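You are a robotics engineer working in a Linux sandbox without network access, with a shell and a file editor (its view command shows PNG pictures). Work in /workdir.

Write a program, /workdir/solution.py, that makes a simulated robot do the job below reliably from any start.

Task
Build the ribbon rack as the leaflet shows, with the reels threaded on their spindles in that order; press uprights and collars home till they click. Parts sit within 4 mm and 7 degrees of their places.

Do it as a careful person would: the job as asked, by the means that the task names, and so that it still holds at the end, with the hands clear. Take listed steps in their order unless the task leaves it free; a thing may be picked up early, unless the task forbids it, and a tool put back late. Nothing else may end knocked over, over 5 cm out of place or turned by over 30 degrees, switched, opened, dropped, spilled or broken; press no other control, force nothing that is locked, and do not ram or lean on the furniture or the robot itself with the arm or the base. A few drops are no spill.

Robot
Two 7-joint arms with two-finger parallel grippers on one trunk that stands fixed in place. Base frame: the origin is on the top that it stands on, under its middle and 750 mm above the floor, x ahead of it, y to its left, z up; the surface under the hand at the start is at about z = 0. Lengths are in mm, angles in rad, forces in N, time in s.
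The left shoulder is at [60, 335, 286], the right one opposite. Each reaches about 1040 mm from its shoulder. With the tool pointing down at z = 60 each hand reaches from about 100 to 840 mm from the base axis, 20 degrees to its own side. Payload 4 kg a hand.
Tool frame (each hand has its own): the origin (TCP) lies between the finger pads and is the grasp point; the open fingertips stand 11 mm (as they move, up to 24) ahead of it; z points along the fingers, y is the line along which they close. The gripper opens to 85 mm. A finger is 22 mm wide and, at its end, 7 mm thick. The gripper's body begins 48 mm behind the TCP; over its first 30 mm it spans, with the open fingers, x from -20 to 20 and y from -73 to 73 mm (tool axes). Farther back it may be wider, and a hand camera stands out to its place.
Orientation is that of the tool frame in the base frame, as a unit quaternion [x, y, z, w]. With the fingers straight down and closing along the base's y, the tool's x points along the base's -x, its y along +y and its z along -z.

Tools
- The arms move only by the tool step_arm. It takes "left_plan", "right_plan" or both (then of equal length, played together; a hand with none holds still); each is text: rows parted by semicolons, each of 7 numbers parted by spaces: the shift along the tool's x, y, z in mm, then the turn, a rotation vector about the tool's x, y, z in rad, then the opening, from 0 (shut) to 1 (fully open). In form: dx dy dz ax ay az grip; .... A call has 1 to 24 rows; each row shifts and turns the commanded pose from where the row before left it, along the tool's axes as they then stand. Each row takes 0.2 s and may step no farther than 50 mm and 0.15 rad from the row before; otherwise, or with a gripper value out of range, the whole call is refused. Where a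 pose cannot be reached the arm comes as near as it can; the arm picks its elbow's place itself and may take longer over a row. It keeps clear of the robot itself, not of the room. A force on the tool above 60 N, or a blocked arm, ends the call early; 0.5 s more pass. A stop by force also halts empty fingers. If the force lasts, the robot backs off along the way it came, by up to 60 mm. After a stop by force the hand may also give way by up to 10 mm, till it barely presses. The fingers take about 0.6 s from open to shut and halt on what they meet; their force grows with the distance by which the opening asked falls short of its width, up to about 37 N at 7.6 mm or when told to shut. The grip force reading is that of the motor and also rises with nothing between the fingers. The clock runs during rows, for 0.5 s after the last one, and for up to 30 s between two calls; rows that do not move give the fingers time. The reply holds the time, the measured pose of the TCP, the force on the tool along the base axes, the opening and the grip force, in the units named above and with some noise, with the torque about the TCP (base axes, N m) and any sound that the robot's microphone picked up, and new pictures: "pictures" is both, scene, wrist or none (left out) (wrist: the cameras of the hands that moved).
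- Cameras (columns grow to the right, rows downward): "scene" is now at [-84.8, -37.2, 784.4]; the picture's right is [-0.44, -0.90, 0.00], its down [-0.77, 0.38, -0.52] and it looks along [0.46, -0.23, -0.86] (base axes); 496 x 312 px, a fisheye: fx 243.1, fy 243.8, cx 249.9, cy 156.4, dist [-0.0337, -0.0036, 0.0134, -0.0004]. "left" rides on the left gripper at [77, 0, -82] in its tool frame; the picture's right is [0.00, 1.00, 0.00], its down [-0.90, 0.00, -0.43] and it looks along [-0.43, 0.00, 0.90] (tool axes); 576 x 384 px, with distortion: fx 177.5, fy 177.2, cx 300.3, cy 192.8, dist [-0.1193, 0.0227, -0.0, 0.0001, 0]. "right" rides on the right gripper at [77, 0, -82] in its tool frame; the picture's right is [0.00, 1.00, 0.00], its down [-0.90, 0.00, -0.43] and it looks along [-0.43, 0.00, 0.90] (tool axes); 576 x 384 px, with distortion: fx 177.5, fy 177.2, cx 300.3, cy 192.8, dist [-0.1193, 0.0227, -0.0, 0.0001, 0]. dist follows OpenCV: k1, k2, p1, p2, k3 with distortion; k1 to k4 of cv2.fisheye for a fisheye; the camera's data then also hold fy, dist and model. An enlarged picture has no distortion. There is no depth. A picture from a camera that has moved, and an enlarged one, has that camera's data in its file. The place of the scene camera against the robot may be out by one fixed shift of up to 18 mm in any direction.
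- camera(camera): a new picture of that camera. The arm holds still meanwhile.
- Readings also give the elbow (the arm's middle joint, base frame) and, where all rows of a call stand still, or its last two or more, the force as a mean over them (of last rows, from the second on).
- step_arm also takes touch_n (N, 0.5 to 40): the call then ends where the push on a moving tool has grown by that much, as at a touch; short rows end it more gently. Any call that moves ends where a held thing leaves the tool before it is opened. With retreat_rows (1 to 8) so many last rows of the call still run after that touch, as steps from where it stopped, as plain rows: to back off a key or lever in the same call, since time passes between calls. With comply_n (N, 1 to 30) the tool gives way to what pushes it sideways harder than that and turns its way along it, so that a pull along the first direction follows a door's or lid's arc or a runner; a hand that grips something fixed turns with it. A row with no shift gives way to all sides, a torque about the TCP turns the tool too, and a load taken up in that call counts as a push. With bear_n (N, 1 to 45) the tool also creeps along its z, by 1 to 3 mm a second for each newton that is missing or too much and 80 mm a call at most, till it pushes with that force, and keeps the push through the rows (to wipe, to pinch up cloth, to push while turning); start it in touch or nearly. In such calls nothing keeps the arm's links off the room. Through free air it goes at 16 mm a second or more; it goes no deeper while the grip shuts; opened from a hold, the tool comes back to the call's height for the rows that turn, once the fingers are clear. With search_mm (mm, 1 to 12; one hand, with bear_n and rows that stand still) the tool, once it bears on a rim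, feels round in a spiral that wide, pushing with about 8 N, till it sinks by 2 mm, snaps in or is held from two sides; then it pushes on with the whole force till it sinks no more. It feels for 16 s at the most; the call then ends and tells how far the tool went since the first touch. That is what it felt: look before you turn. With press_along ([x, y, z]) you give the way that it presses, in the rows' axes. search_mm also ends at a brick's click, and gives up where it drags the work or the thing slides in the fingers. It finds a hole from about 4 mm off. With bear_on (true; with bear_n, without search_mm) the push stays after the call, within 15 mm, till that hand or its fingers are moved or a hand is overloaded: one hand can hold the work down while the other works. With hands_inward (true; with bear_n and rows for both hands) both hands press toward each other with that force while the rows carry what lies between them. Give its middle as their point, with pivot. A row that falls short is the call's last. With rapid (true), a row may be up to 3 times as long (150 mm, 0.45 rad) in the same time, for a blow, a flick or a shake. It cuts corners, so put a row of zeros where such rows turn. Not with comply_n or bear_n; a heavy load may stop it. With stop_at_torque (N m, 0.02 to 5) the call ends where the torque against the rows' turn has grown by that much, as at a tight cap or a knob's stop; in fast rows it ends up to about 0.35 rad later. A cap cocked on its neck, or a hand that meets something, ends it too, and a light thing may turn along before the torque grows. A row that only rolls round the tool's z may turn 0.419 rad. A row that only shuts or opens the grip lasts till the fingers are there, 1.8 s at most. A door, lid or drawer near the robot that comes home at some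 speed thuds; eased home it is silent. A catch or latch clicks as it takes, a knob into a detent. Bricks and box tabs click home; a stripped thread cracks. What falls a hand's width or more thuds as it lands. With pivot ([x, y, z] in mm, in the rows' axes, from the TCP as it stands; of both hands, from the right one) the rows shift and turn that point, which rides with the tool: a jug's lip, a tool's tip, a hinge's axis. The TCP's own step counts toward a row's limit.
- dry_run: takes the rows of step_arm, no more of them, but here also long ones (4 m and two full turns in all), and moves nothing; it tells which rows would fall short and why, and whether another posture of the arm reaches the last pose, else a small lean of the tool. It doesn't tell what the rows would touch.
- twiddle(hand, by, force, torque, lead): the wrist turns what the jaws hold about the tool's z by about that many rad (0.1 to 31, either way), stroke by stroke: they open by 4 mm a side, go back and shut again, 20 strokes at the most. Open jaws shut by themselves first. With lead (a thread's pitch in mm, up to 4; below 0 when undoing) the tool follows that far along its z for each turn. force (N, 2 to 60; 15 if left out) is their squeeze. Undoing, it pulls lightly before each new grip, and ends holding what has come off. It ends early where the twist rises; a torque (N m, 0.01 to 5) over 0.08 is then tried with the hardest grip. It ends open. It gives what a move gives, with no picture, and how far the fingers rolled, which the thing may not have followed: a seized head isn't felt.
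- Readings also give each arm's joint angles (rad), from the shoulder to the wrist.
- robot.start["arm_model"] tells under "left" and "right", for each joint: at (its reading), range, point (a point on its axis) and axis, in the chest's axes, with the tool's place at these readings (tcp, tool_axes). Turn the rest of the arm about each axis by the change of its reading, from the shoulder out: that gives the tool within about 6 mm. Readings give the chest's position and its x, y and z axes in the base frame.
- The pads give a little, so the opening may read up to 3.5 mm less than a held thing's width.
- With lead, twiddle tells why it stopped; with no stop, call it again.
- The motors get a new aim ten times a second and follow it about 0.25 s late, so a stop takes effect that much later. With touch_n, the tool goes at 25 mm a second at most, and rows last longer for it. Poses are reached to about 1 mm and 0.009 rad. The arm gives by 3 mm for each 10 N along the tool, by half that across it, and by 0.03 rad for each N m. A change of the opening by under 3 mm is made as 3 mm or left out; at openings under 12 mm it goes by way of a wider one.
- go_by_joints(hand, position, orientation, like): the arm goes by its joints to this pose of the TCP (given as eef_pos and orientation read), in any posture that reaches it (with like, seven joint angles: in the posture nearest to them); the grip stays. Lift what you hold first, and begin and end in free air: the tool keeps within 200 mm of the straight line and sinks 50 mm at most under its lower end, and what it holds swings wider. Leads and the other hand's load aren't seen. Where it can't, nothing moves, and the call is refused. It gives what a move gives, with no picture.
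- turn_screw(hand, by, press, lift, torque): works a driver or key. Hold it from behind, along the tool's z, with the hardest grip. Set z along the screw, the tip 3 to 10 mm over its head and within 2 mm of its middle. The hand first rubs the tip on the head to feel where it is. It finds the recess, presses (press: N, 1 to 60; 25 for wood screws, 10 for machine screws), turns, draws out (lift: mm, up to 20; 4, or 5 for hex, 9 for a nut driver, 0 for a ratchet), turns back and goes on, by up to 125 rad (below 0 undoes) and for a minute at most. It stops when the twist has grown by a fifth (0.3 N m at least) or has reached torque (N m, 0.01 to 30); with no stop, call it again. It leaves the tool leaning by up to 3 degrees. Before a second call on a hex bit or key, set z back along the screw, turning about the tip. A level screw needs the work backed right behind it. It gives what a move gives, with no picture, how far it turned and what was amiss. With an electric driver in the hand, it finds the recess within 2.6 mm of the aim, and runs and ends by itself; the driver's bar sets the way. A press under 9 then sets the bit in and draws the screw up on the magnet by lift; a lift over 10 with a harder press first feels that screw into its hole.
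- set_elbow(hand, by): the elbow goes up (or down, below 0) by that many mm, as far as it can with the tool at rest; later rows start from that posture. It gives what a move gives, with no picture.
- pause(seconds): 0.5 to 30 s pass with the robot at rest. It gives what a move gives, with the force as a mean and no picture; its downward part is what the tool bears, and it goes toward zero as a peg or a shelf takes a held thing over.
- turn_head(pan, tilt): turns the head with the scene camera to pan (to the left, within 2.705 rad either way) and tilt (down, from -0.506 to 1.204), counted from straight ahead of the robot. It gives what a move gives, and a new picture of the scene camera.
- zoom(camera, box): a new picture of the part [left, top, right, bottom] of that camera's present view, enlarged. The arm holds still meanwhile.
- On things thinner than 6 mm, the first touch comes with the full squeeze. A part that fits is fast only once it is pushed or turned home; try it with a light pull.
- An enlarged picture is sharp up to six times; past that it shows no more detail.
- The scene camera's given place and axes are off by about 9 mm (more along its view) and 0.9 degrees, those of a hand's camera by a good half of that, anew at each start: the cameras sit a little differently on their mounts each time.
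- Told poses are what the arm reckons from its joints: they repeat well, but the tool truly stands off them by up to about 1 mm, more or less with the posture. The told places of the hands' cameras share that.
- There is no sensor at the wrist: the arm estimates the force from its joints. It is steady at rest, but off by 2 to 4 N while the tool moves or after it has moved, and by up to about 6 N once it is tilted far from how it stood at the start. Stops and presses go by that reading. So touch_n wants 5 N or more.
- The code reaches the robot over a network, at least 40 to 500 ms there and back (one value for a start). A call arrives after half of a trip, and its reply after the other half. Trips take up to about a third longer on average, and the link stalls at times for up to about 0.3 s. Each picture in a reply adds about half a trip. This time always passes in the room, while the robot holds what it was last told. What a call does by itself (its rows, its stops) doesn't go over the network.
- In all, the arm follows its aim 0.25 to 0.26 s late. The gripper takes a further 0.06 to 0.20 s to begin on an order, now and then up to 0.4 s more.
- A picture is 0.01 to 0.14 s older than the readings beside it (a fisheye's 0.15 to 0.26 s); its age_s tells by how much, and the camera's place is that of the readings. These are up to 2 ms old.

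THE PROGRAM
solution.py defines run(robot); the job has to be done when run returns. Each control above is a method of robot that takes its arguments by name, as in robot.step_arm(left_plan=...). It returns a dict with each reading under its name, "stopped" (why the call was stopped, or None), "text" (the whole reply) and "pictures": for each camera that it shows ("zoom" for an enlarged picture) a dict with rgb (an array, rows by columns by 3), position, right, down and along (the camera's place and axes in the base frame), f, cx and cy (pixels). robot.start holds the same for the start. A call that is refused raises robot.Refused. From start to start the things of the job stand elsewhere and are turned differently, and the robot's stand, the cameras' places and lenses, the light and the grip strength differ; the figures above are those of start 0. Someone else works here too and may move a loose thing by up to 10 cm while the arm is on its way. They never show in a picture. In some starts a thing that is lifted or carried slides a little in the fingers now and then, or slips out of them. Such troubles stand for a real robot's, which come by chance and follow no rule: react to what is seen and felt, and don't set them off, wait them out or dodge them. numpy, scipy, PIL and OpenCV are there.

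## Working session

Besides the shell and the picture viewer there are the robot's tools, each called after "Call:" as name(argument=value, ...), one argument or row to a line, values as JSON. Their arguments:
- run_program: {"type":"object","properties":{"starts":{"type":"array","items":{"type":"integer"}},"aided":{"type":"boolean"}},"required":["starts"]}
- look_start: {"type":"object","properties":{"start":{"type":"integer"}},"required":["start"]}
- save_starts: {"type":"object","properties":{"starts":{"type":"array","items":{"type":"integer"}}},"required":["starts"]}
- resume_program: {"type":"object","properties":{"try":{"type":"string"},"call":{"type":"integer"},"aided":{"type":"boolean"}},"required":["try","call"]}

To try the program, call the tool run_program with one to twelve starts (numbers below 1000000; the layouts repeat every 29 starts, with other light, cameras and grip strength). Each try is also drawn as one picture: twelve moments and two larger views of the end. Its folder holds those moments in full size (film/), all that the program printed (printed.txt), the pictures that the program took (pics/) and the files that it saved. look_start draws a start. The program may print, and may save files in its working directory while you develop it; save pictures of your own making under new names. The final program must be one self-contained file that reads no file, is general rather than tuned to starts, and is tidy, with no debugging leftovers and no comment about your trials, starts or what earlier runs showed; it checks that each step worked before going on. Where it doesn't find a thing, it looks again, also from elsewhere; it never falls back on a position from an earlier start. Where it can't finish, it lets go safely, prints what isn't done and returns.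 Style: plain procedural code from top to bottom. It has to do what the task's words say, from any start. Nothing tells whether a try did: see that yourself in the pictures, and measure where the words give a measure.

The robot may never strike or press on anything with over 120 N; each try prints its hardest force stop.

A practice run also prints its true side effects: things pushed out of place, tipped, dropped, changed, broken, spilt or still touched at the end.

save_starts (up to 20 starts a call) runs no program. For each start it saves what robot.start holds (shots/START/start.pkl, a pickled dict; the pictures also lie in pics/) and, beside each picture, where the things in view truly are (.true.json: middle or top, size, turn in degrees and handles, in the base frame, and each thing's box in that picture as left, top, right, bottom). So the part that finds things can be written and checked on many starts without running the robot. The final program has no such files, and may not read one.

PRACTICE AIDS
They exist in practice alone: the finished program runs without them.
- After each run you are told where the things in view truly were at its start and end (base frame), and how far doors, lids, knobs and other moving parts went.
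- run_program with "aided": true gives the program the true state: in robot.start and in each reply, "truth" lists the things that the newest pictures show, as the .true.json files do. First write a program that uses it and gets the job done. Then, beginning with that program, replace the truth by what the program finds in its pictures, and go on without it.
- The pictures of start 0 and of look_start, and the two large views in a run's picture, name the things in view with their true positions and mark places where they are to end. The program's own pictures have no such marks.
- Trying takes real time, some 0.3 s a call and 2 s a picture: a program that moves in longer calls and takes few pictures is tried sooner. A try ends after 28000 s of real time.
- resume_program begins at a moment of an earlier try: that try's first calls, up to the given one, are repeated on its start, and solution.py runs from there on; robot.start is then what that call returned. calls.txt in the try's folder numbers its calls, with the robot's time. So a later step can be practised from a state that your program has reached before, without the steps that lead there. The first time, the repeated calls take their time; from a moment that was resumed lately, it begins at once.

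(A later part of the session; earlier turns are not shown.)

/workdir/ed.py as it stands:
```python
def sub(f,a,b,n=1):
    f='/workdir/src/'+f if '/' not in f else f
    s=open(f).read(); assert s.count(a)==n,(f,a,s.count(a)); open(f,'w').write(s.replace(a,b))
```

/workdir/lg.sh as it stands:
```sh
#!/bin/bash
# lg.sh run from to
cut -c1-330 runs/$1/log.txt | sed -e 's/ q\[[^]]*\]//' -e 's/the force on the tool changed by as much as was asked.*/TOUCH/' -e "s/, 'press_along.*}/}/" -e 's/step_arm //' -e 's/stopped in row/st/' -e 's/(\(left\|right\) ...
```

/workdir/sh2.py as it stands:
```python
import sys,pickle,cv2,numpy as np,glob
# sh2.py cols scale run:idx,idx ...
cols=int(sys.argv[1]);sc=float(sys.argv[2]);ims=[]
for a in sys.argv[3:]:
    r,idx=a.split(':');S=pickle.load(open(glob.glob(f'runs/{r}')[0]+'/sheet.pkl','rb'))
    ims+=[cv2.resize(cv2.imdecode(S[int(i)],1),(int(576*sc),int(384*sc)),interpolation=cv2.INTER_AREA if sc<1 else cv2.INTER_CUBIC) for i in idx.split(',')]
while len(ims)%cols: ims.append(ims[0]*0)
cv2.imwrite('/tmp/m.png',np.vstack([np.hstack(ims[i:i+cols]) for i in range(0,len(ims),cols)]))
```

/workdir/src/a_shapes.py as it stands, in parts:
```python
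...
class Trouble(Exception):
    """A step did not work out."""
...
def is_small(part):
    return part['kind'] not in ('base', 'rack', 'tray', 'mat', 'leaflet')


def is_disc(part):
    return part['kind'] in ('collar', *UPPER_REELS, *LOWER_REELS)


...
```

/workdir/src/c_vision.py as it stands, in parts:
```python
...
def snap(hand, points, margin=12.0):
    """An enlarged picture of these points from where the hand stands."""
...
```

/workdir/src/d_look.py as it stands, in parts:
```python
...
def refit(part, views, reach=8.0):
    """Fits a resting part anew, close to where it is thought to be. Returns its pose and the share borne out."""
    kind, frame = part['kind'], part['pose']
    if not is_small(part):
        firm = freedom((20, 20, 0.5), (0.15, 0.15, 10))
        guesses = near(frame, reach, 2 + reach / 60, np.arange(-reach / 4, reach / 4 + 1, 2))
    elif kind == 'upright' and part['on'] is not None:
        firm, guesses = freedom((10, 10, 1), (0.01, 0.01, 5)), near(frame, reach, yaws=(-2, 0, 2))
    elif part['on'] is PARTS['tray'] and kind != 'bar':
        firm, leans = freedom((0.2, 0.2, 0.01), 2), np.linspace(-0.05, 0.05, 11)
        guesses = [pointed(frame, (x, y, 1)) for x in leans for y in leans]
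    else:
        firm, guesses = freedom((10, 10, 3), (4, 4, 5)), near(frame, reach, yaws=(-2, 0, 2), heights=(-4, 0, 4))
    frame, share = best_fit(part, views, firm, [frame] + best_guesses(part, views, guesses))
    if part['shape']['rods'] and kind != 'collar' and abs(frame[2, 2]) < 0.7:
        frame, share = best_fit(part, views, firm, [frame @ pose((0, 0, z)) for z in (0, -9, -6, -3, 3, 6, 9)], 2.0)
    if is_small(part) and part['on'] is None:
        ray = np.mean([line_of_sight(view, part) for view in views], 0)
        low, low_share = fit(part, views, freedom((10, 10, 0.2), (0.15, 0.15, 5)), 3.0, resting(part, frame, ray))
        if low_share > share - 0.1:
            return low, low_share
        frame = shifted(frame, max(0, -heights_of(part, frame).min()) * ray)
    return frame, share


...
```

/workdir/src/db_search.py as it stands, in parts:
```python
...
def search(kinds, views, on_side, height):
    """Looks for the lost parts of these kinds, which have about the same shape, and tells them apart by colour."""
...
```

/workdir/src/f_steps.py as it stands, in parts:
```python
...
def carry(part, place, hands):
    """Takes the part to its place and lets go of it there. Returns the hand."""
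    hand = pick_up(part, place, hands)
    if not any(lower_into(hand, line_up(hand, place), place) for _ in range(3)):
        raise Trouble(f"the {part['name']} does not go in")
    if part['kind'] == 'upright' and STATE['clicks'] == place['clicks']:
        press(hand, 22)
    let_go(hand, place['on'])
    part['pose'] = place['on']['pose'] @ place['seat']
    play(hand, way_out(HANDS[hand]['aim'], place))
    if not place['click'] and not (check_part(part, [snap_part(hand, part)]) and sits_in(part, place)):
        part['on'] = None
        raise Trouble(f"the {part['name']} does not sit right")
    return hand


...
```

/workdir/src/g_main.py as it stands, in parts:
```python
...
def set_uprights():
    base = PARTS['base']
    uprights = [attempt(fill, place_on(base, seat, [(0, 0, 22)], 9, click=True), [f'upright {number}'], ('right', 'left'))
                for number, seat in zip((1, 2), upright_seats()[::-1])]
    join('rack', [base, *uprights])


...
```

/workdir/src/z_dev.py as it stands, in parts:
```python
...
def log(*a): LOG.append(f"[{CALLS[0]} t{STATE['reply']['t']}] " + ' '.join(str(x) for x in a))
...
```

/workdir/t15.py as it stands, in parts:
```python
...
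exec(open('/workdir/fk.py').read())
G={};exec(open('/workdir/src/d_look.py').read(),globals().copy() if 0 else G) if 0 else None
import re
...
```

```bash
cd /workdir && cat > /tmp/e.py <<'E'
exec(open('/workdir/ed.py').read())
sub('d_look.py',"    if is_small(part) and part['on'] is None:\n","    if is_small(part) and part['on'] is None and (is_disc(part) or abs(frame[2, 2]) < 0.7):\n")
sub('d_look.py',"        if low_share > share - 0.1:\n","        if low_share > share - 0.1 and low[2, 3] > frame[2, 3] - 12:\n")
E
python3 /tmp/e.py; grep -n "TROUBLE\|grip case" runs/019_start3/log.txt | head -5| cut -c1-150; ./lg.sh 019_start3 78 135 | cut -c1-210
```

```text
92:[75 t148.4] grip case 32 upright 1 right pitch 0 z 66 cpu 0.7
114:[96 t182.8] grip case 36 upright 2 right pitch 0 z 66 cpu 0.1
167:[148 t252.7] TROUBLE the upright 2 did not click
221:[190 t310.7] TROUBLE the upright 2 did not click
277:[233 t398.7] TROUBLE the upright 2 did not click
  78 right 13r  t158.2 p[461.5, -353.9, 156.7] e[-0.7 -0.4 -0.1] F[-1.7, 1.1, 2.0] w23.5 
[79 t158.2] fit 30 k33 c79 rest upright 1 0.86 d[ 0.5 -0.6  0.8] r[ 0.   0.  -0.3] at [ 480.6 -352.6   21.5]
  80 right 2r  t159.3 p[462.5, -354.2, 122.1] e[-0.2 -0.2 -0.5] F[-0.3, 1.0, 1.9] w23.5 
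  81 right 12r {'touch_n': 6.0} t162.2 p[462.3, -354.3, 87.5] e[-0.4 -0.3 -0.1] F[-1.6, 1.6, 2.3] w23.5 
  82 right 3r  t163.6 p[462.1, -354.2, 87.5] e[-0.6 -0.2 -0.1] F[-0.7, 1.2, 2.2] w11.9 
  83 right 6r  t165.5 p[462.0, -353.8, 117.0] e[-0.7  0.2 -0.6] F[-1.0, 1.1, -1.2] w11.9 
  84 right 14r  t168.9 p[491.6, -203.7, 267.5] e[-0.3  0.  -0.1] F[-0.4, 0.2, -0.1] w11.9 
  85 right 13r  t172.1 p[515.3, -78.7, 111.6] e[-0.9 -0.2 -0.4] F[-0.2, 0.7, 0.7] w11.9 
[86 t172.1] fit 31 k34 c86 held upright 1 0.83 d[-0.5  1.3  0.5] r[ 0. -0.  0.] at [516.4 -59.3  46.2]
[87 t172.1] fit 32 k35 c87 rest base 0.91 d[ 0.4 -0.5  0. ] r[ 0. -0.  0.] at [583.5 -65.9   0. ]
  88 right 1r  t173.2 p[515.9, -80.6, 111.4] e[-1.1 -0.4 -0.1] F[-0.5, 0.8, 0.6] w11.9 
  89 right 1r  t174.0 p[517.5, -79.9, 111.0] e[ 0.5  0.3 -0.5] F[-0.4, 0.2, 0.8] w11.9 
  90 right 8r {'touch_n': 6} t175.7 p[516.8, -79.6, 101.9] e[-0.2  0.6 12.4] F[-0.2, 0.7, -0.5] w11.9 st 6 : TOUCH
  91 right 5r {'touch_n': 11} t177.3 p[517.1, -80.0, 91.7] e[0.1 0.2 2.2] F[-2.1, -0.4, 6.2] w11.9 
  92 right 3r  t178.4 p[517.2, -79.7, 91.5] e[0.2 0.5 6. ] F[-4.0, -1.6, 13.0] w11.9 
  93 right 3r  t179.6 p[516.9, -80.0, 90.4] e[-0.1  0.2  8.9] F[-6.7, -0.2, 17.3] w11.9 heard: snap
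  94 right 2r  t180.5 p[516.9, -80.0, 90.4] e[-0.1  0.2  0. ] F[-4.3, 1.1, 3.2] w11.9 
  95 right 3r  t181.9 p[517.4, -80.2, 90.4] e[0.4 0.  0. ] F[-0.5, 0.4, 1.5] w17.3 
  96 right 2r  t182.8 p[517.2, -80.4, 112.4] e[ 0.2 -0.2  0. ] F[-0.5, 0.7, 1.0] w17.3 
[96 t182.8] grip case 36 upright 2 right pitch 0 z 66 cpu 0.1
  97 right 3r  t184.4 p[517.2, -80.5, 112.5] e[ 0.2 -0.3  0.1] F[-0.6, 0.6, 1.1] w24.1 
  98 right 21r  t189.2 p[468.0, -413.6, 156.8] e[ 0.5 -0.4  0. ] F[-1.4, 0.5, 2.1] w24.1 
[99 t189.2] fit 33 k37 c99 rest upright 2 0.89 d[ 0.7 -0.2  1. ] r[ 0.  -0.  -0.2] at [ 486.  -411.9   21.7]
  100 right 2r  t190.3 p[468.4, -413.0, 123.6] e[0.3 0.3 0.8] F[-1.5, 0.9, 2.1] w24.1 
  101 right 12r {'touch_n': 6.0} t193.3 p[468.6, -413.6, 88.5] e[ 0.5 -0.3  0.7] F[-0.6, 0.3, 1.2] w24.1 
  102 right 3r  t194.8 p[468.5, -413.6, 88.3] e[ 0.4 -0.3  0.5] F[-0.7, 0.7, 1.3] w11.9 
  103 right 6r  t196.6 p[468.3, -413.1, 118.4] e[0.2 0.2 0.6] F[-1.6, 1.7, -1.3] w11.9 
  104 right 20r  t201.2 p[648.2, -89.4, 112.9] e[ 0.5 -0.6  0.9] F[-1.1, 1.5, 0.3] w11.9 
  105 right 1r  t201.9 p[648.0, -88.0, 112.3] e[0.3 0.8 0.3] F[-1.1, 0.1, 0.8] w11.9 
[106 t201.9] fit 34 k38 c106 held upright 2 0.82 d[-0.6 -1.6 -0.3] r[-1.2  0.1  0. ] at [648.7 -71.4  46.1]
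[107 t201.9] fit 35 k39 c107 rest base 0.85 d[ 0.1 -0.3 -0.2] r[ 0.  -0.   0.3] at [583.6 -66.2  -0.2]
  108 right 1r  t203.1 p[648.7, -88.7, 111.4] e[ 0.3 -0.2 -0.3] F[-1.5, 1.7, 0.0] w11.9 
  109 right 8r {'touch_n': 6} t204.8 p[648.7, -88.2, 101.4] e[ 0.3  0.3 11.7] F[-1.9, -0.4, 2.3] w11.9 st 6 : TOUCH
  110 right 5r {'touch_n': 11} t206.3 p[649.2, -90.0, 96.3] e[ 0.8 -1.5  6.6] F[-3.0, -3.2, 10.9] w11.9 
  111 right 3r  t207.4 p[649.3, -90.0, 96.3] e[ 0.9 -1.5 10.6] F[-5.0, -3.7, 16.7] w11.9 
  112 right 3r  t208.6 p[649.5, -89.9, 96.3] e[ 1.1 -1.4 14.2] F[-7.1, -5.6, 22.7] w11.9 
  113 right 3r  t209.8 p[648.9, -89.1, 96.7] e[ 0.5 -0.6  0.4] F[0.1, -0.1, 2.2] w11.9 
  114 right 3r  t211.1 p[648.5, -88.5, 96.6] e[ 0.1 -0.   0.3] F[-0.5, 0.2, 0.5] w17.3 
  115 right 2r  t212.0 p[648.7, -88.3, 118.5] e[0.3 0.2 0.2] F[-0.2, 1.6, -1.0] w17.3 
  116 right 2r  t213.0 p[647.8, -87.9, 148.4] e[-0.6  0.6  0.1] F[-1.0, 0.6, 1.0] w17.3 
  117 right 3r  t214.5 p[647.9, -88.0, 148.5] e[-0.5  0.5  0.2] F[-1.0, 0.6, 0.8] w0.0 
  118 right 2r  t215.7 p[650.0, -58.0, 130.5] e[-0.1  0.1 -0.1] F[0.6, -0.1, 1.7] w0.0 
  119 right 10r {'touch_n': 6.0} t217.8 p[650.2, -57.6, 116.0] e[ 0.1  0.5 13.4] F[-1.3, 0.2, 2.3] w0.0 st 8 : TOUCH
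  120 right 3r  t219.0 p[650.6, -57.4, 115.9] e[0.5 0.7 3.9] F[-2.1, -1.0, 6.7] w0.0 
  121 right 3r  t220.2 p[651.5, -57.3, 115.9] e[1.4 0.8 7.9] F[-2.3, -1.7, 11.9] w0.0 
  122 right 3r  t221.3 p[652.3, -57.6, 116.2] e[ 2.2  0.5 12.2] F[-2.7, -2.8, 17.0] w0.0 
  123 right 3r  t222.4 p[653.4, -57.8, 116.4] e[ 3.3  0.3 16.4] F[-3.7, -4.2, 21.5] w0.0 
  124 right 3r  t223.6 p[653.7, -57.8, 116.4] e[ 3.6  0.3 20.4] F[-3.5, -4.0, 25.6] w0.0 
  125 right 3r  t224.7 p[654.8, -57.7, 116.2] e[ 4.7  0.4 24.2] F[-3.6, -6.0, 30.1] w0.0 
  126 right 3r  t225.9 p[654.8, -57.8, 116.1] e[ 4.7  0.3 28.1] F[-6.3, -7.3, 35.8] w0.0 
  127 right 3r  t227.0 p[654.9, -57.8, 116.1] e[ 4.8  0.3 32.1] F[-8.7, -8.6, 41.2] w0.0 
  128 right 3r  t228.2 p[654.9, -57.8, 116.1] e[ 4.8  0.3 36.1] F[-11.1, -10.0, 46.8] w0.0 
  129 right 3r  t229.3 p[654.9, -57.9, 116.0] e[ 4.8  0.2 39.6] F[-13.5, -11.3, 52.6] w0.0 
  130 right 7r  t231.3 p[650.3, -58.1, 116.1] e[ 0.2 -0.   0.1] F[-0.4, 0.1, 2.5] w0.0 
  131 right 1r  t232.2 p[649.6, -57.0, 136.0] e[-0.5  1.1  0.4] F[-1.0, 0.7, 0.3] w0.0 
  132 right 2r  t233.1 p[650.0, -57.5, 166.7] e[-0.1  0.6  1.1] F[-1.7, 0.7, 1.2] w0.0 
  133 right 3r  t234.3 p[650.0, -57.8, 166.1] e[-0.1  0.3  0.5] F[-1.4, 0.9, 1.7] w0.0 
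  134 right 2r  t235.3 p[650.0, -57.9, 131.3] e[-0.1  0.2  0.7] F[0.3, 1.1, 1.3] w0.0 
  135 right 10r {'touch_n': 6.0} t237.5 p[650.3, -58.0, 116.1] e[ 0.2  0.1 13.5] F[-1.0, 0.4, 0.3] w0.0 st 8 : TOUCH
```

```bash
cd /workdir && python3 - <<'E'
import glob,re
for f in sorted(glob.glob('runs/01[6-9]*/log.txt')):
    L=open(f).read().split('\n');out=[]
    for i,l in enumerate(L):
        if 'held upright' in l and 'held upright' not in L[i+2]:
            s=re.search(r'(0\.\d\d|1\.00) d(\[.*?\]) r(\[.*?\])',l);t=f"{s.group(2)}{s.group(3)}"
            z0=None
            for m in L[i+2:i+16]:
                if 'grip case' in m or 'held' in m: break
                g=re.search(r'p\[(.*?), (.*?), (.*?)\] e\[(.*?)\] F\[(.*?)\] w(\S+)',m)
                if not g: continue
                if float(g.group(6))>15: break
                if 'touch_n' in m or 'search' in m:
                    e=[float(x) for x in g.group(4).split()];t+=f" {'S' if 'search' in m else 'T'}({e[0]},{e[1]},{e[2]}|{g.group(5).split(',')[2].strip()})"
                if 'snap' in m and 'heard' in m: t+=f" snap@{g.group(5).split(',')[2].strip()}"
            out.append(re.sub(r'\s+',' ',t))
    for o in out: print(f[5:-8],o)
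E
```

```text
016_start10 [ 0.3 -0.1 0.7][ 0. 0.3 -0. ] T(0.3,0.3,3.2|1.4)
016_start10 [-0.3 -0.7 -0.3][ 0.1 0.8 -0. ] T(0.8,-0.2,12.6|1.6) T(0.8,-0.2,11.8|1.1)
016_start11 [-0.1 0.6 -0.2][ 0.4 -0.3 0. ] T(-0.1,-0.9,12.4|0.5) T(-0.0,-0.1,1.9|3.1) snap@10.2
016_start13 [ 3. 0.9 -1.5][ 0.1 -5. 0. ]
016_start13 [-4.1 -0.8 2.2][-0.2 5.3 -0. ]
016_start13 [-0.1 -0.1 0.9][-0. 0.2 -0. ] T(0.1,0.0,2.1|1.2) snap@18.8
016_start13 [-0.4 0.1 1.1][-0. 0.2 0. ] T(0.4,0.2,11.8|-1.1) T(0.8,0.2,2.3|4.5) snap@17.0
016_start6 [-0.8 -0.4 0. ][-0.3 -0. 0. ] T(0.4,-0.1,1.9|2.4) snap@14.3
016_start6 [-0.4 -0.3 0.3][-0.4 -0.1 0. ] T(-0.1,-0.2,2.7|1.2) snap@23.4
018_start11 [ 0.5 0.3 -3.3][ 0.1 -0.1 0. ] T(-0.2,0.9,3.2|1.7) snap@16.7
018_start11 [ 0.3 -0. -0.1][-0.2 0.1 -0. ] T(0.5,-0.2,2.5|2.2) snap@23.5
018_start18 [-0.1 0.8 0.5][0.7 0.1 0. ] T(0.0,-0.0,2.9|1.9) snap@24.5
018_start18 [-0.5 0.7 0.7][ 0.3 0. -0. ] T(0.6,-0.4,13.8|1.2) T(0.4,-0.5,13.8|0.7)
018_start3 [-0.2 1. -1.3][ 0.2 -0. 0. ] T(-0.6,0.6,11.1|-0.3) T(-0.5,0.2,1.9|3.4) snap@17.4
018_start3 [-0.2 0.9 -1. ][ 0.5 -0. -0. ] T(0.6,-0.2,1.7|3.6) snap@19.5
018_start4 [-0.7 -0.3 -0.7][ 0. 0.2 -0. ] T(0.0,0.1,2.1|3.1) snap@24.0
018_start4 [ 0.3 -0.5 -0.9][ 0.1 0.4 -0. ] T(-0.5,0.2,2.7|2.5)
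018_start6 [-0.4 0.3 0.3][-0.2 -0. -0. ] T(-0.2,-0.0,2.5|1.4) snap@18.7
018_start6 [-0.6 0. 0.3][-0.1 -0. -0. ] T(-0.7,-0.1,12.4|-0.4) T(-0.6,-0.0,12.5|1.3)
019_start1 [-0.7 -0.3 -0.3][ 0. 0. -0.] T(-0.3,0.8,12.9|-0.2) T(-0.3,0.2,2.0|3.9) snap@15.3
019_start1 [ 0.4 -0.4 -0.1][-0.1 -0.5 0. ] T(0.4,-0.7,12.7|1.1) T(0.3,-0.6,12.5|0.9)
019_start10 [-0.4 -0.1 -0.4][-0. -0.1 0. ] T(0.9,0.1,2.5|1.8)
019_start10 [-1.5 -0.3 -0.4][0.1 1.5 0. ] T(-0.4,0.1,2.6|2.1) snap@21.6
019_start13 [-0.1 -0.1 -1.2][-0. 0.7 0. ] T(0.6,0.8,2.4|5.0) snap@20.9
019_start13 [-0.5 -0. -1.8][ 0. -0.2 -0. ] T(0.5,-0.2,1.4|0.5) snap@20.1
019_start14 [ 0.9 -0.4 -0.6][-0. -0.3 -0. ] T(0.0,0.4,11.4|2.2) T(0.1,0.4,1.4|2.8) snap@14.6
019_start14 [-1.6 -0. -0.5][ 0.1 1.2 -0. ] T(-0.5,-0.2,11.4|0.3) T(-0.4,-0.3,10.5|0.1)
019_start2 [-0. -0.7 0.4][ 0. 0.5 -0. ] T(0.2,0.3,2.8|4.3) snap@20.1
019_start2 [-1.2 -0.7 -5.9][0.1 1.1 0. ] T(-0.7,0.2,8.8|0.9) snap@15.3
019_start3 [-0.5 1.3 0.5][ 0. -0. 0.] T(-0.2,0.6,12.4|-0.5) T(0.1,0.2,2.2|6.2) snap@17.3
019_start3 [-0.6 -1.6 -0.3][-1.2 0.1 0. ] T(0.3,0.3,11.7|2.3) T(0.8,-1.5,6.6|10.9)
019_start5 [ 0.6 -0.2 -0.6][ 0. -0.3 -0. ] T(-0.0,0.1,12.4|1.3) T(-0.3,0.1,2.5|5.8)
019_start5 [-0.6 -0.2 0.4][-0.1 0.8 -0. ] T(-0.2,0.1,3.1|2.9) snap@21.8
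019_start7 [ 0.4 -0.8 0.1][-0. -0.3 0. ] T(-0.7,0.3,12.6|0.8) T(-0.7,0.2,12.5|1.7)
019_start7 [ 0.1 -0.8 -0.7][-0. -0.3 0. ] T(0.5,-0.1,2.3|1.4) snap@15.4
019_start8 [-0.6 -0.3 -6.5][-0.2 -0. -0. ]
019_start8 [ 0.4 -0.3 0.8][-0.9 -0.2 -0. ] T(0.2,0.0,13.7|0.9) T(0.3,0.7,13.1|0.3)
019_start8 [-0.4 0.3 -0.8][0.3 0.1 0. ] T(-0.0,-0.4,13.3|0.9) T(-0.7,0.0,11.5|0.4) S(-6.3,3.3,-3.6|8.6) T(0.5,-0.1,12.1|-0.7)
019_start9 [ 0.8 -0. 0.7][-0.1 0.6 -0. ] T(0.2,0.3,2.6|3.2) snap@17.2
019_start9 [ 0.1 -0.1 -0.4][-0. 0.2 0. ] T(-0.2,-0.4,2.2|0.2) snap@19.6
```

```bash
cd /workdir && cat > /tmp/e.py <<'E'
exec(open('/workdir/ed.py').read())
sub('g_main.py',"[(0, 0, 22)], 9, click=True","[(0, 0, 22)], 5, click=True")
sub('f_steps.py',"""== place['clicks']:
        raise Trouble(f"the {part['name']} did not click")""","""== place['clicks']:
        part['on'] = None
        raise Trouble(f"the {part['name']} did not click")""")
E
python3 /tmp/e.py; grep -h "TROUBLE" runs/019_start2/log.txt runs/019_start7/log.txt | head -9 | cut -c1-100; ./lg.sh 019_start2 590 599 | cut -c1-200;  grep -h -B12 "TROUBLE the spindle . does" runs/019_start2/log.txt runs/019_start7/log.txt | sed -e 's/ q\[[^]]*\]//' -e 's/step_arm //' | cut -c1-170
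```

```text
[283 t612.2] TROUBLE the spindle 2 is not where it was
[311 t666.2] TROUBLE there is no way to get the spindle 2 to its place
[311 t666.2] TROUBLE there is no way to get the spindle 2 to its place
[358 t805.0] TROUBLE there is no way to carry the spindle 2
[412 t928.3] TROUBLE the spindle 2 does not sit right
[599 t1329.2] TROUBLE the lower roll does not sit right
[650 t1433.2] TROUBLE there is no way to get the bar to its place
[650 t1433.2] TROUBLE the bar cannot be taken
[668 t1462.0] TROUBLE there is no way to get the bar to its place
  590 left 6r  t1309.8 p[485.5, -270.1, 115.8] e[0.2 0.5 0.5] F[0.5, 0.4, -5.0] w53.6 
  591 left 18r  t1314.5 p[498.4, -161.6, 155.2] e[ 0.5  0.7 -0.1] F[1.9, -0.5, -3.8] w53.6 
  592 left 17r  t1318.7 p[510.1, -53.5, 129.4] e[-0.5  0.5 -0.9] F[0.9, -2.4, -2.4] w53.6 
[593 t1318.7] fit 153 k183 c593 held lower roll 0.86 d[-2.2 -1.7 -0.6] r[-0.4  0.  -0.9] at [ 499.1 -131.9  122.9]
[594 t1318.7] fit 154 k184 c594 rest rack 0.84 d[ 0.2 -0.5  0.3] r[ 0.1  0.  -0.4] at [479.4 -55.7   0.3]
  595 left 1r  t1321.1 p[511.6, -53.0, 131.3] e[-0.1  0.  -0.4] F[0.3, -2.5, -3.8] w53.6 
  596 left 19r {'touch_n': 6} t1325.7 p[496.8, -52.5, 76.1] e[-0.8 -0.2 -0.6] F[1.4, -2.1, -2.3] w53.6 
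  597 left 3r  t1327.2 p[496.9, -52.3, 76.0] e[-0.7  0.  -0.7] F[1.4, -2.2, -2.2] w59.5 
  598 left 6r  t1329.2 p[531.1, -23.2, 115.4] e[-0.9  0.4 -1.3] F[0.3, -1.3, -3.0] w59.5 
[599 t1329.2] fit 155 k185 c599 rest lower roll 0.92 d[-4.6 -1.3 -4.1] r[ 1.  -0.1 -1.1] at [ 483.  -132.1   64.9]
[599 t1329.2] TROUBLE the lower roll does not sit right
[401 t897.4] fit 105 k127 c401 rest tray 0.98 d[ 1.9 -0.8  0. ] r[-0.  -0.   0.5] at [ 544.9 -313.6   -0.1]
  402 right 2r  t900.4 p[477.2, -291.4, 127.3] e[-0.3 -0.4 -0. ] F[0.4, 0.6, -1.2] w9.9 
[403 t900.4] fit 106 k128 c403 held spindle 2 0.74 d[0.5 0.1 0. ] r[-0.1 -0.2 -0. ] at [ 484.8 -280.    34.6]
[404 t900.4] fit 107 k129 c404 rest tray 0.96 d[-0.3  0.1  0.2] r[-0. -0.  0.] at [ 544.6 -313.5    0.1]
  405 right 1r  t902.4 p[476.4, -291.5, 127.5] e[-0.5 -0.4 -0. ] F[0.4, 0.5, -1.3] w9.9 
  406 right 9r {'touch_n': 6} t905.0 p[477.1, -291.5, 108.1] e[ 0.1 -0.3  6.6] F[0.7, 0.0, 0.1] w9.9 stopped in row 9 (right hand): the force on the tool changed by as mu
  407 right 3r {'touch_n': 11} t906.6 p[476.9, -290.6, 107.7] e[-0.1  0.6  6.2] F[1.0, 0.0, -0.3] w9.9 stopped in row 3 (right hand): the force on the tool changed by as 
  408 right 3r {'bear_n': 9, 'search_mm': 4, 'press_along': [-0.8949587911160389, 0.0038258632849339823, 0.44613240744706056]} t924.0 p[477.0, -294.7, 104.5] e[ 0.  -3.5 
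  409 right 1r {'touch_n': 9} t925.0 p[476.6, -294.8, 104.5] e[-0.4 -0.1  6.8] F[4.2, -0.4, 12.4] w9.9 
  410 right 3r  t926.9 p[476.9, -294.0, 103.8] e[-0.1  0.7  6.1] F[0.4, -0.2, -0.9] w14.3 
  411 right 3r  t928.3 p[474.4, -294.2, 124.1] e[-2.5  0.4  0.4] F[0.1, 0.3, -1.1] w14.3 
[412 t928.3] fit 108 k130 c412 rest spindle 2 0.28 d[-0.  0.  0.] r[-0.9  2.3 -0. ] at [ 484.  -279.6    8.8]
[412 t928.3] TROUBLE the spindle 2 does not sit right
--
  310 right 6r {'touch_n': 11} t659.9 p[461.8, -345.1, 106.7] e[ 0.8  0.5 15.9] F[0.2, -3.3, 0.1] w9.6 stopped in row 4 (right hand): the force on the tool changed by as 
  311 right 3r {'bear_n': 9, 'search_mm': 4, 'press_along': [0.9497072172010292, 0.0018298465488582477, 0.31313392224074993]} t677.2 p[460.9, -345.1, 103.9] e[-0.1  0.5 -
  312 right 5r {'touch_n': 9} t678.6 p[461.0, -345.7, 103.4] e[ 0.1 -0.6 16.3] F[2.1, -2.3, -0.2] w9.6 stopped in row 3 (right hand): the force on the tool changed by as 
  313 right 3r {'bear_n': 9, 'search_mm': 4, 'press_along': [0.953349123240257, 0.013729020802485836, 0.301557562009044]} t695.9 p[461.2, -346.4, 101.1] e[ 0.3 -1.3 -2.3]
  314 right 4r {'touch_n': 9} t697.3 p[462.0, -346.3, 100.8] e[ 0.8  0.1 14. ] F[-0.5, -1.1, 0.4] w9.6 stopped in row 4 (right hand): the force on the tool changed by as 
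  315 right 3r {'bear_n': 9, 'search_mm': 4, 'press_along': [0.9515732885678028, 0.0033893901695694617, 0.30740329945941625]} t714.6 p[461.4, -346.6, 98.4] e[ 0.2 -0.2 -2
  316 right 3r {'touch_n': 9} t716.0 p[461.8, -347.0, 98.0] e[ 0.4 -0.4 12.5] F[1.1, -1.6, 1.7] w9.6 stopped in row 3 (right hand): the force on the tool changed by as mu
  317 right 3r {'bear_n': 9, 'search_mm': 4, 'press_along': [0.9513242770280885, 0.006257435331997407, 0.3081281623611361]} t733.4 p[461.9, -346.4, 96.1] e[ 0.5  0.2 -1.9
  318 right 2r {'touch_n': 9} t734.9 p[462.1, -346.6, 95.9] e[ 0.2 -0.2  9.3] F[0.7, -1.0, 0.0] w9.6 stopped in row 2 (right hand): the force on the tool changed by as mu
  319 right 3r  t736.6 p[462.3, -348.0, 95.7] e[ 0.4 -1.6 -0.2] F[1.4, -0.8, -1.0] w14.4 
  320 right 3r  t737.9 p[462.1, -348.0, 121.3] e[ 0.2 -1.6 -0.6] F[1.8, -2.2, -0.8] w14.4 
[321 t737.9] fit 76 k90 c321 rest spindle 1 0.34 d[0. 0. 0.] r[2.6 1.8 0. ] at [ 479.6 -325.6    8.6]
[321 t737.9] TROUBLE the spindle 1 does not sit right
```

```bash
cd /workdir && ./lg.sh 019_start7 296 310 | cut -c1-170; grep -h "^  31[13] " runs/019_start7/log.txt | sed 's/.*w9.6//' | cut -c60-400; ./lg.sh 019_start2 345 358 | cut -c1-170;./lg.sh 019_start2 390 400 | cut -c1-170; python3 sh2.py 3 0.8 019_start7:74,75,76 019_start2:106,108,155
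```

```text
  296 right 3r  t635.9 p[613.9, -451.7, 101.2] e[-0.6 -0.   0.2] F[-0.7, 0.7, 0.5] w22.4 
  297 right 1r  t636.8 p[620.6, -449.1, 100.9] e[-0.2  0.6  0.6] F[-1.4, 0.0, -1.4] w22.4 
[298 t636.8] fit 73 k87 c298 rest spindle 1 0.95 d[ 0.4 -0.7  1.9] r[-0.2 -0.1  0. ] at [ 566.1 -353.1   25.7]
  299 right 2r  t638.4 p[614.0, -437.9, 71.1] e[-0.2  0.1  0.5] F[-2.4, 0.9, 0.1] w22.4 
  300 right 12r {'touch_n': 6.0} t641.5 p[606.9, -425.9, 39.1] e[-0.3 -0.1  0.6] F[0.0, 0.7, -1.0] w22.4 
  301 right 3r  t643.0 p[607.0, -425.8, 39.3] e[-0.2 -0.   0.8] F[0.0, 0.6, -0.5] w9.6 
  302 right 6r  t645.0 p[607.9, -425.4, 69.7] e[0.7 0.4 1.2] F[-2.7, 0.0, -1.4] w9.6 
  303 right 17r  t650.0 p[532.7, -383.3, 94.2] e[-0.5 -0.9  1.1] F[-1.6, -1.9, -0.2] w9.6 
  304 right 16r  t653.9 p[463.0, -341.5, 117.7] e[-0.5  0.   1.6] F[1.6, -2.6, 0.1] w9.6 
  305 right 1r  t654.8 p[463.7, -341.9, 115.3] e[ 0.2 -0.4 -0.8] F[1.2, -1.8, 0.3] w9.6 
[306 t654.8] fit 74 k88 c306 held spindle 1 0.84 d[ 4.3  5.2 -0.3] r[ 0.2 -0.1  0. ] at [ 482.5 -321.7   33.2]
[307 t654.8] fit 75 k89 c307 rest tray 0.90 d[2.  1.8 0.5] r[-0.1 -0.1  0.7] at [ 540.4 -359.1   -0.3]
  308 right 1r  t656.5 p[460.9, -346.1, 116.8] e[-0.1 -0.5 -0. ] F[1.1, -0.9, 0.1] w9.6 
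  309 right 9r {'touch_n': 6} t658.4 p[461.8, -345.3, 106.6] e[ 0.8  0.3 15.8] F[1.0, -3.4, 0.3] w9.6 st 6 : TOUCH
  310 right 6r {'touch_n': 11} t659.9 p[461.8, -345.1, 106.7] e[ 0.8  0.5 15.9] F[0.2, -3.3, 0.1] w9.6 st 4 : TOUCH
since the first touch: [-0.8, -0.2, -2.6]
since the first touch: [0.2, -0.1, -2.3]
[345 t758.2] fit 89 k108 c345 held spindle 2 0.81 d[ 0.1  1.1 -0.5] r[ 0.1 -0.4  0.1] at [ 483.2 -278.8   35.1]
[346 t758.2] fit 90 k109 c346 rest tray 0.85 d[-0.5 -0.7 -0.5] r[-0.1 -0.1 -0.3] at [ 543.1 -313.9   -0.3]
  347 right 1r  t760.2 p[472.5, -298.5, 117.0] e[-0.  -0.3  0. ] F[0.6, 0.8, -1.6] w9.9 
  348 right 9r {'touch_n': 6} t762.2 p[472.6, -298.1, 107.0] e[ 0.1  0.1 16. ] F[-0.1, 0.7, -1.0] w9.9 st 6 : TOUCH
  349 right 6r {'touch_n': 11} t763.7 p[472.5, -298.2, 106.8] e[-0.   0.  15.8] F[-0.5, 1.0, -1.3] w9.6 st 4 : TOUCH
  350 right 3r {'bear_n': 9, 'search_mm': 4} t781.0 p[472.5, -298.7, 104.5] e[-0.  -0.5 -2.3] F[1.9, 0.9, 6.5] w9.6 the right tool went since the first touch: [-0.3, -0.7
  351 right 5r {'touch_n': 9} t782.4 p[472.1, -298.4, 104.5] e[-0.4  0.3 16.8] F[0.5, 0.2, -0.1] w9.6 st 3 : TOUCH
  352 right 3r {'bear_n': 9, 'search_mm': 4} t799.8 p[472.3, -298.7, 102.9] e[-0.2  0.  -1.6] F[-2.9, 1.4, 6.7] w9.6 the right tool went since the first touch: [0.4, 0.0,
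  353 right 4r {'touch_n': 9} t801.2 p[473.2, -298.1, 102.7] e[ 0.9  0.6 15.1] F[-0.3, 0.9, 0.0] w9.6 st 3 : TOUCH
  354 right 5r  t803.0 p[473.4, -299.4, 116.2] e[ 0.9 -1.2 -0.8] F[0.6, 0.7, -2.3] w9.6 
  355 right 1r  t804.0 p[473.4, -299.3, 116.1] e[ 0.9 -1.1 -0.9] F[0.6, 0.8, -2.5] w9.6 
  356 right 1r  t805.0 p[472.0, -297.5, 117.2] e[-0.5  0.7  0.2] F[-0.2, 0.4, -2.3] w9.6 
[357 t805.0] fit 91 k110 c357 held spindle 2 0.81 d[-1.3 -2.5  4. ] r[-5.2  3.2  0. ] at [ 480.5 -281.2   38.7]
[358 t805.0] fit 92 k111 c358 rest tray 0.90 d[-0.1  1.1  0.2] r[-0. -0.  0.] at [ 543.  -312.8   -0.2]
[358 t805.0] TROUBLE there is no way to carry the spindle 2
  390 left 15r  t875.4 p[440.1, 560.6, 345.6] e[0.1 0.6 0.6] F[1.2, -2.1, -1.5] w85.2 
  391 go_by_joints left 1r  t876.4 p[440.1, 560.1, 345.6] e[0.1 0.1 0.6] F[1.3, -2.4, -1.4] w85.2 
  392 right 3r  t878.4 p[440.3, -559.6, 345.4] e[0.3 0.4 0.4] F[-0.8, -1.0, 0.0] w22.0 
  393 right 20r  t883.2 p[634.8, -118.4, 91.4] e[-0.2 -0.4 -0.1] F[0.5, -0.8, 2.1] w22.0 
[394 t883.2] fit 103 k125 c394 rest spindle 2 0.81 d[-1.7  2.2  1.8] r[ 0.6 -0.4 -0.7] at [ 568.7 -214.5   26.6]
  395 right 2r  t885.1 p[629.6, -134.7, 65.4] e[-0.   0.2  0.7] F[0.7, -0.2, 1.4] w22.0 
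  396 right 12r {'touch_n': 6.0} t888.3 p[625.5, -151.9, 35.0] e[0.3 0.5 0.3] F[0.4, -0.8, 2.8] w22.0 
  397 right 3r  t889.9 p[625.7, -152.1, 35.1] e[0.5 0.3 0.4] F[0.6, -1.1, 3.7] w9.9 
  398 right 5r  t891.6 p[625.3, -152.2, 65.2] e[0.1 0.2 0.5] F[0.5, 0.1, 3.2] w9.9 
  399 right 17r  t897.4 p[472.9, -296.6, 116.6] e[-0.2  0.3  0.1] F[0.5, 0.1, -0.1] w9.9 
[400 t897.4] fit 104 k126 c400 held spindle 2 0.69 d[ 3.6  4.6 -7.9] r[ 7.5 -4.   0. ] at [ 485.8 -273.5   26.8]
```

View /tmp/m.png

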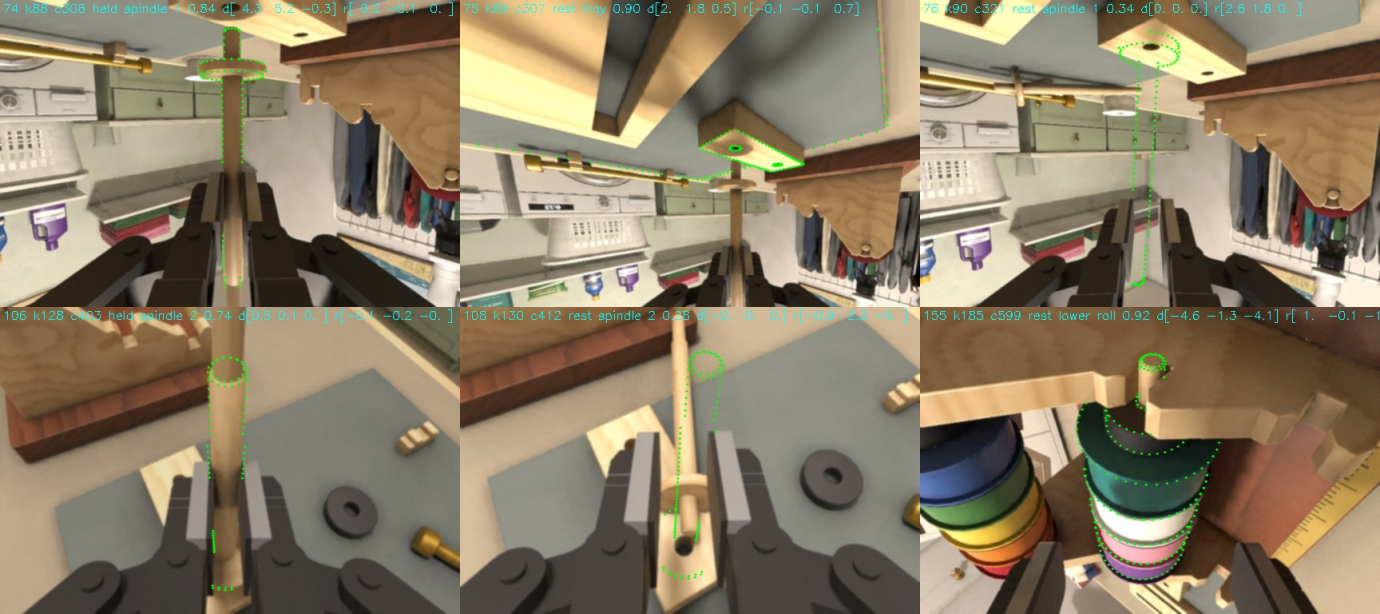

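```bash
cd /workdir && cat > ins.py <<'E'
import glob,re,sys
kind=sys.argv[1]
for f in sorted(sum((glob.glob(f'runs/{r}*/log.txt') for r in sys.argv[2:]),[])):
    L=open(f).read().split('\n');out=[]
    for i,l in enumerate(L):
        if re.search('held ('+kind+')',l):
            s=re.search(r'(0\.\d\d|1\.00) d(\[.*?\]) r(\[.*?\])',l);t=f"c{l.split()[0][1:]} {s.group(1)} {s.group(2)}{s.group(3)}"
            for m in L[i+2:i+22]:
                if 'grip case' in m or 'held' in m: break
                if 'TROUBLE' in m: t+=' TROUBLE';break
                g=re.search(r'p\[(.*?), (.*?), (.*?)\] e\[(.*?)\] F\[(.*?)\] w(\S+)',m)
                if not g: continue
                if 'touch_n' in m or 'search' in m:
                    e=[float(x) for x in g.group(4).split()];t+=f" {'S' if 'search' in m else 'T'}({e[0]},{e[1]},{e[2]}|{g.group(5).split(',')[2].strip()})"
                if 'snap' in m and 'heard' in m: t+=f" snap@{g.group(5).split(',')[2].strip()}"
            out.append(re.sub(r'\s+',' ',t))
    for o in out: print(f[5:-8],o)
E
python3 ins.py spindle 016 018 019; python3 ins.py 'red|orange|yellow|green|blue|purple|pink|white|teal' 018 019 | grep -c . ;  python3 ins.py 'red|orange|yellow|green|blue|purple|pink|white|teal' 018 019 | grep "S(\|TROUBLE"; python3 ins.py collar 018 019
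```

```text
018_start11 c134 0.85 [-0.1 -0. -1.3][-2.8 -1.4 0. ] T(-0.2,0.1,0.8|5.5)
018_start18 c149 0.86 [-0.4 0.4 -1.1][0.8 0.7 0. ] T(0.1,-0.9,1.0|5.3)
018_start4 c145 0.90 [ 1.1 2.1 -0.9][-0.8 0.4 0. ] T(-0.4,0.4,14.7|-0.9) T(-0.1,0.1,0.0|-0.8)
018_start6 c180 0.82 [ 3.2 3.1 -0.2][ 0.4 -0.7 0. ] T(-0.5,-0.4,0.5|1.2) TROUBLE
019_start13 c142 0.94 [-0.4 0.4 -0.2][-1.1 -0.3 0. ] T(0.1,0.0,16.1|1.5) T(-0.7,-0.3,0.5|1.2)
019_start13 c304 0.93 [0.2 0.2 0.1][-0.3 -0.2 0. ] T(-0.4,0.3,0.7|1.8)
019_start14 c266 0.92 [-3.8 3.3 0.1][-0.9 -0.7 0. ] T(-0.2,0.4,16.1|1.3) T(-0.4,0.5,15.7|1.6)
019_start2 c345 0.81 [ 0.1 1.1 -0.5][ 0.1 -0.4 0.1] T(0.1,0.1,16.0|-1.0) T(-0.0,0.0,15.8|-1.3) S(-0.0,-0.5,-2.3|6.5) T(-0.4,0.3,16.8|-0.1) S(-0.2,0.0,-1.6|6.7) T(0.9,0.6,15.1|0.0)
019_start2 c357 0.81 [-1.3 -2.5 4. ][-5.2 3.2 0. ] TROUBLE
019_start2 c400 0.69 [ 3.6 4.6 -7.9][ 7.5 -4. 0. ]
019_start2 c403 0.74 [0.5 0.1 0. ][-0.1 -0.2 -0. ] T(0.1,-0.3,6.6|0.1) T(-0.1,0.6,6.2|-0.3) S(0.0,-3.5,-3.2|7.7) T(-0.4,-0.1,6.8|12.4) TROUBLE
019_start2 c450 0.83 [ 0.4 5.7 -1.4][-1.4 0.2 0. ]
019_start2 c453 0.79 [ 0.9 1.8 -0.2][-0.8 0.1 -0.1] T(-0.2,0.4,15.5|-0.7) T(-0.2,0.2,15.5|-1.0) S(-0.0,0.2,-0.8|6.3) T(0.3,0.2,17.8|-1.2)
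019_start2 c464 0.83 [-1.1 -3.2 0.4][-2.1 0.5 0. ] T(-0.5,0.2,15.6|-0.3) T(-0.5,0.1,15.6|0.1)
019_start7 c138 0.89 [ 1.3 -0.1 -7.6][1.4 0.2 0. ]
019_start7 c141 0.91 [-0.8 -0.3 5.6][-1.2 -0.5 -0. ]
019_start7 c144 0.92 [-0.4 0.3 1.3][-0.1 0.1 0. ] T(0.3,0.4,0.1|0.8)
019_start7 c306 0.84 [ 4.3 5.2 -0.3][ 0.2 -0.1 0. ] T(0.8,0.3,15.8|0.3) T(0.8,0.5,15.9|0.1) S(-0.1,0.5,-2.8|7.5) T(0.1,-0.6,16.3|-0.2) S(0.3,-1.3,-2.3|8.1) T(0.8,0.1,14.0|0.4) S(0.2,-0.2,-2.4|10.6) T(0.4,-0.4,12.5|1.7) S(0.5,0.2,-1.9|8.4) T(0.2,-0.2,9.3|0.0) TROUBLE
019_start7 c363 0.81 [-0.7 -0.1 0.3][-0.5 0. 0.1] T(-0.5,0.1,0.3|3.7)
019_start8 c155 0.89 [ 1. 2.2 -1. ][ 0.8 -0.7 0. ] T(-0.1,-0.5,16.3|2.5) T(-0.4,-0.2,16.2|1.2)
019_start9 c142 0.90 [-0.7 1.3 -0.1][-4. -0.8 0. ]
019_start9 c145 0.94 [ 0.2 -1. 0.1][ 1.4 0.4 -0. ] T(0.5,0.6,15.0|-1.3) T(0.4,0.4,0.6|-0.8)
62
018_start11 c177 0.98 [ 0.5 0.7 -0.3][ 0.3 0.4 -0. ] T(0.8,0.1,-1.0|0.7) T(1.0,-0.2,0.5|1.8) TROUBLE
018_start18 c207 0.97 [1. 0.7 0. ][-0.5 -2. 0. ] T(0.2,-0.8,15.8|0.4) TROUBLE
018_start3 c134 0.97 [-0.1 0.4 -0.4][0.1 0. 0. ] T(-0.1,-0.5,-1.4|1.2) T(-0.8,-1.0,0.3|3.2) TROUBLE
018_start4 c164 1.00 [ 0.6 0.3 -1. ][ 0.1 -0.3 -0. ] T(-0.9,-2.1,59.2|-1.4) T(-0.5,-2.4,65.3|-0.6) S(0.9,1.6,-0.2|9.0) T(0.1,-0.2,132.2|1.7)
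018_start4 c175 0.97 [ 0.2 -0.3 0.3][-0.1 -0. -0. ] T(0.6,0.6,-0.8|-0.3) T(0.7,1.4,0.6|0.8) TROUBLE
018_start6 c285 0.97 [ 0.2 -0.3 0.3][ 0.4 -0.3 -0. ] T(-0.5,-1.0,0.3|-0.6) T(-0.5,-1.0,0.8|0.0) TROUBLE
018_start6 c350 0.97 [0.1 0.1 0.3][ 0.2 0.7 -0. ] T(-0.6,-0.0,-1.0|-0.3) T(-0.3,-0.1,0.9|1.8) TROUBLE
018_start6 c410 0.97 [ 0.4 -0.3 -0.6][-0.3 -0. 0. ] T(-0.1,-0.1,0.7|1.5) TROUBLE
019_start13 c362 0.85 [-0.2 -0.7 1. ][-1.9 -0.1 -0.2] T(0.0,0.7,10.3|1.4) T(0.1,-0.1,51.2|0.7) S(0.8,0.7,0.0|7.1) T(0.2,-1.5,54.7|2.6)
019_start14 c289 0.98 [-0.6 0. 0.4][-0. 0.4 -0.6] TROUBLE
019_start14 c332 0.97 [-1. 0.6 0.2][-0.3 0.1 -1.4] TROUBLE
019_start14 c372 0.98 [-0.5 -0.4 0.6][-0.4 0.6 -0.6] TROUBLE
019_start14 c408 0.96 [-0.6 0.3 -0. ][-0.1 -0.2 -0.7] TROUBLE
019_start14 c444 0.98 [-0.5 -0.8 0.5][-0.1 0. -0.7] TROUBLE
019_start14 c486 0.98 [-0.8 -0.4 -0.3][-0.1 0.4 -1.1] TROUBLE
019_start14 c527 0.97 [-0.5 -1.2 -0.2][-0.4 -0.1 -0.7] TROUBLE
019_start9 c166 1.00 [-0.6 -1.1 -0.2][-0.5 0.5 -1.7] T(1.3,0.2,33.9|0.9) T(1.0,-0.3,48.8|1.6) S(-3.1,-0.7,-80.6|-0.6) T(0.1,0.1,-0.5|1.9)
018_start6 c442 0.98 [-0.2 0.3 0.4][-0.5 -0.6 -0. ] T(0.5,1.2,1.9|4.1) T(0.4,-0.0,4.8|0.2) snap@28.2
019_start10 c292 0.97 [ 0.1 -0.3 -0.1][ 2.3 0.1 -0. ] T(0.6,-0.3,1.9|3.5) T(0.5,-0.3,4.6|2.4) snap@22.7
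019_start13 c263 0.93 [ 0.5 -0.8 -0.3][ 2. -1.4 0.1] T(-0.6,0.2,1.5|2.9) T(0.1,0.5,4.1|1.2) snap@12.7
019_start13 c414 0.96 [ 0.5 -0.1 0.5][ 2.3 -0.8 0.1] T(0.3,-0.6,1.1|3.1) T(0.7,-0.0,4.0|-1.4) snap@15.4
019_start2 c244 0.97 [ 0.9 -1.1 -0.3][ 2. -0.3 0.2] T(-0.8,0.4,1.2|1.5) T(0.9,-0.4,4.0|2.2) snap@16.4
019_start2 c563 0.97 [-0.4 0.6 -0.5][1.3 1.6 0.2] T(0.4,0.5,1.4|3.2) T(1.3,0.6,5.1|-0.6) snap@21.7
019_start7 c260 0.98 [ 1. -0.5 -0.6][ 2.3 -1. 0.2] T(-0.4,0.2,2.1|4.4) T(0.1,-0.0,5.1|1.4) snap@22.3
019_start7 c459 0.97 [ 0.2 -1.1 -0.9][ 0.3 -2.5 0.4] T(0.1,-0.2,1.7|1.9) T(-0.1,-0.1,5.0|1.5) snap@30.4
019_start8 c284 0.96 [ 0.3 -0.7 -1.1][2.5 0.1 0.3] T(-0.5,0.9,1.4|2.9) T(0.7,1.2,4.5|0.9) snap@31.3
019_start9 c270 0.98 [ 0.7 -0.1 2.2][ 0.8 -1.5 0. ] T(0.1,-0.7,1.4|1.5) T(1.0,-0.6,4.2|0.5) snap@29.1
```

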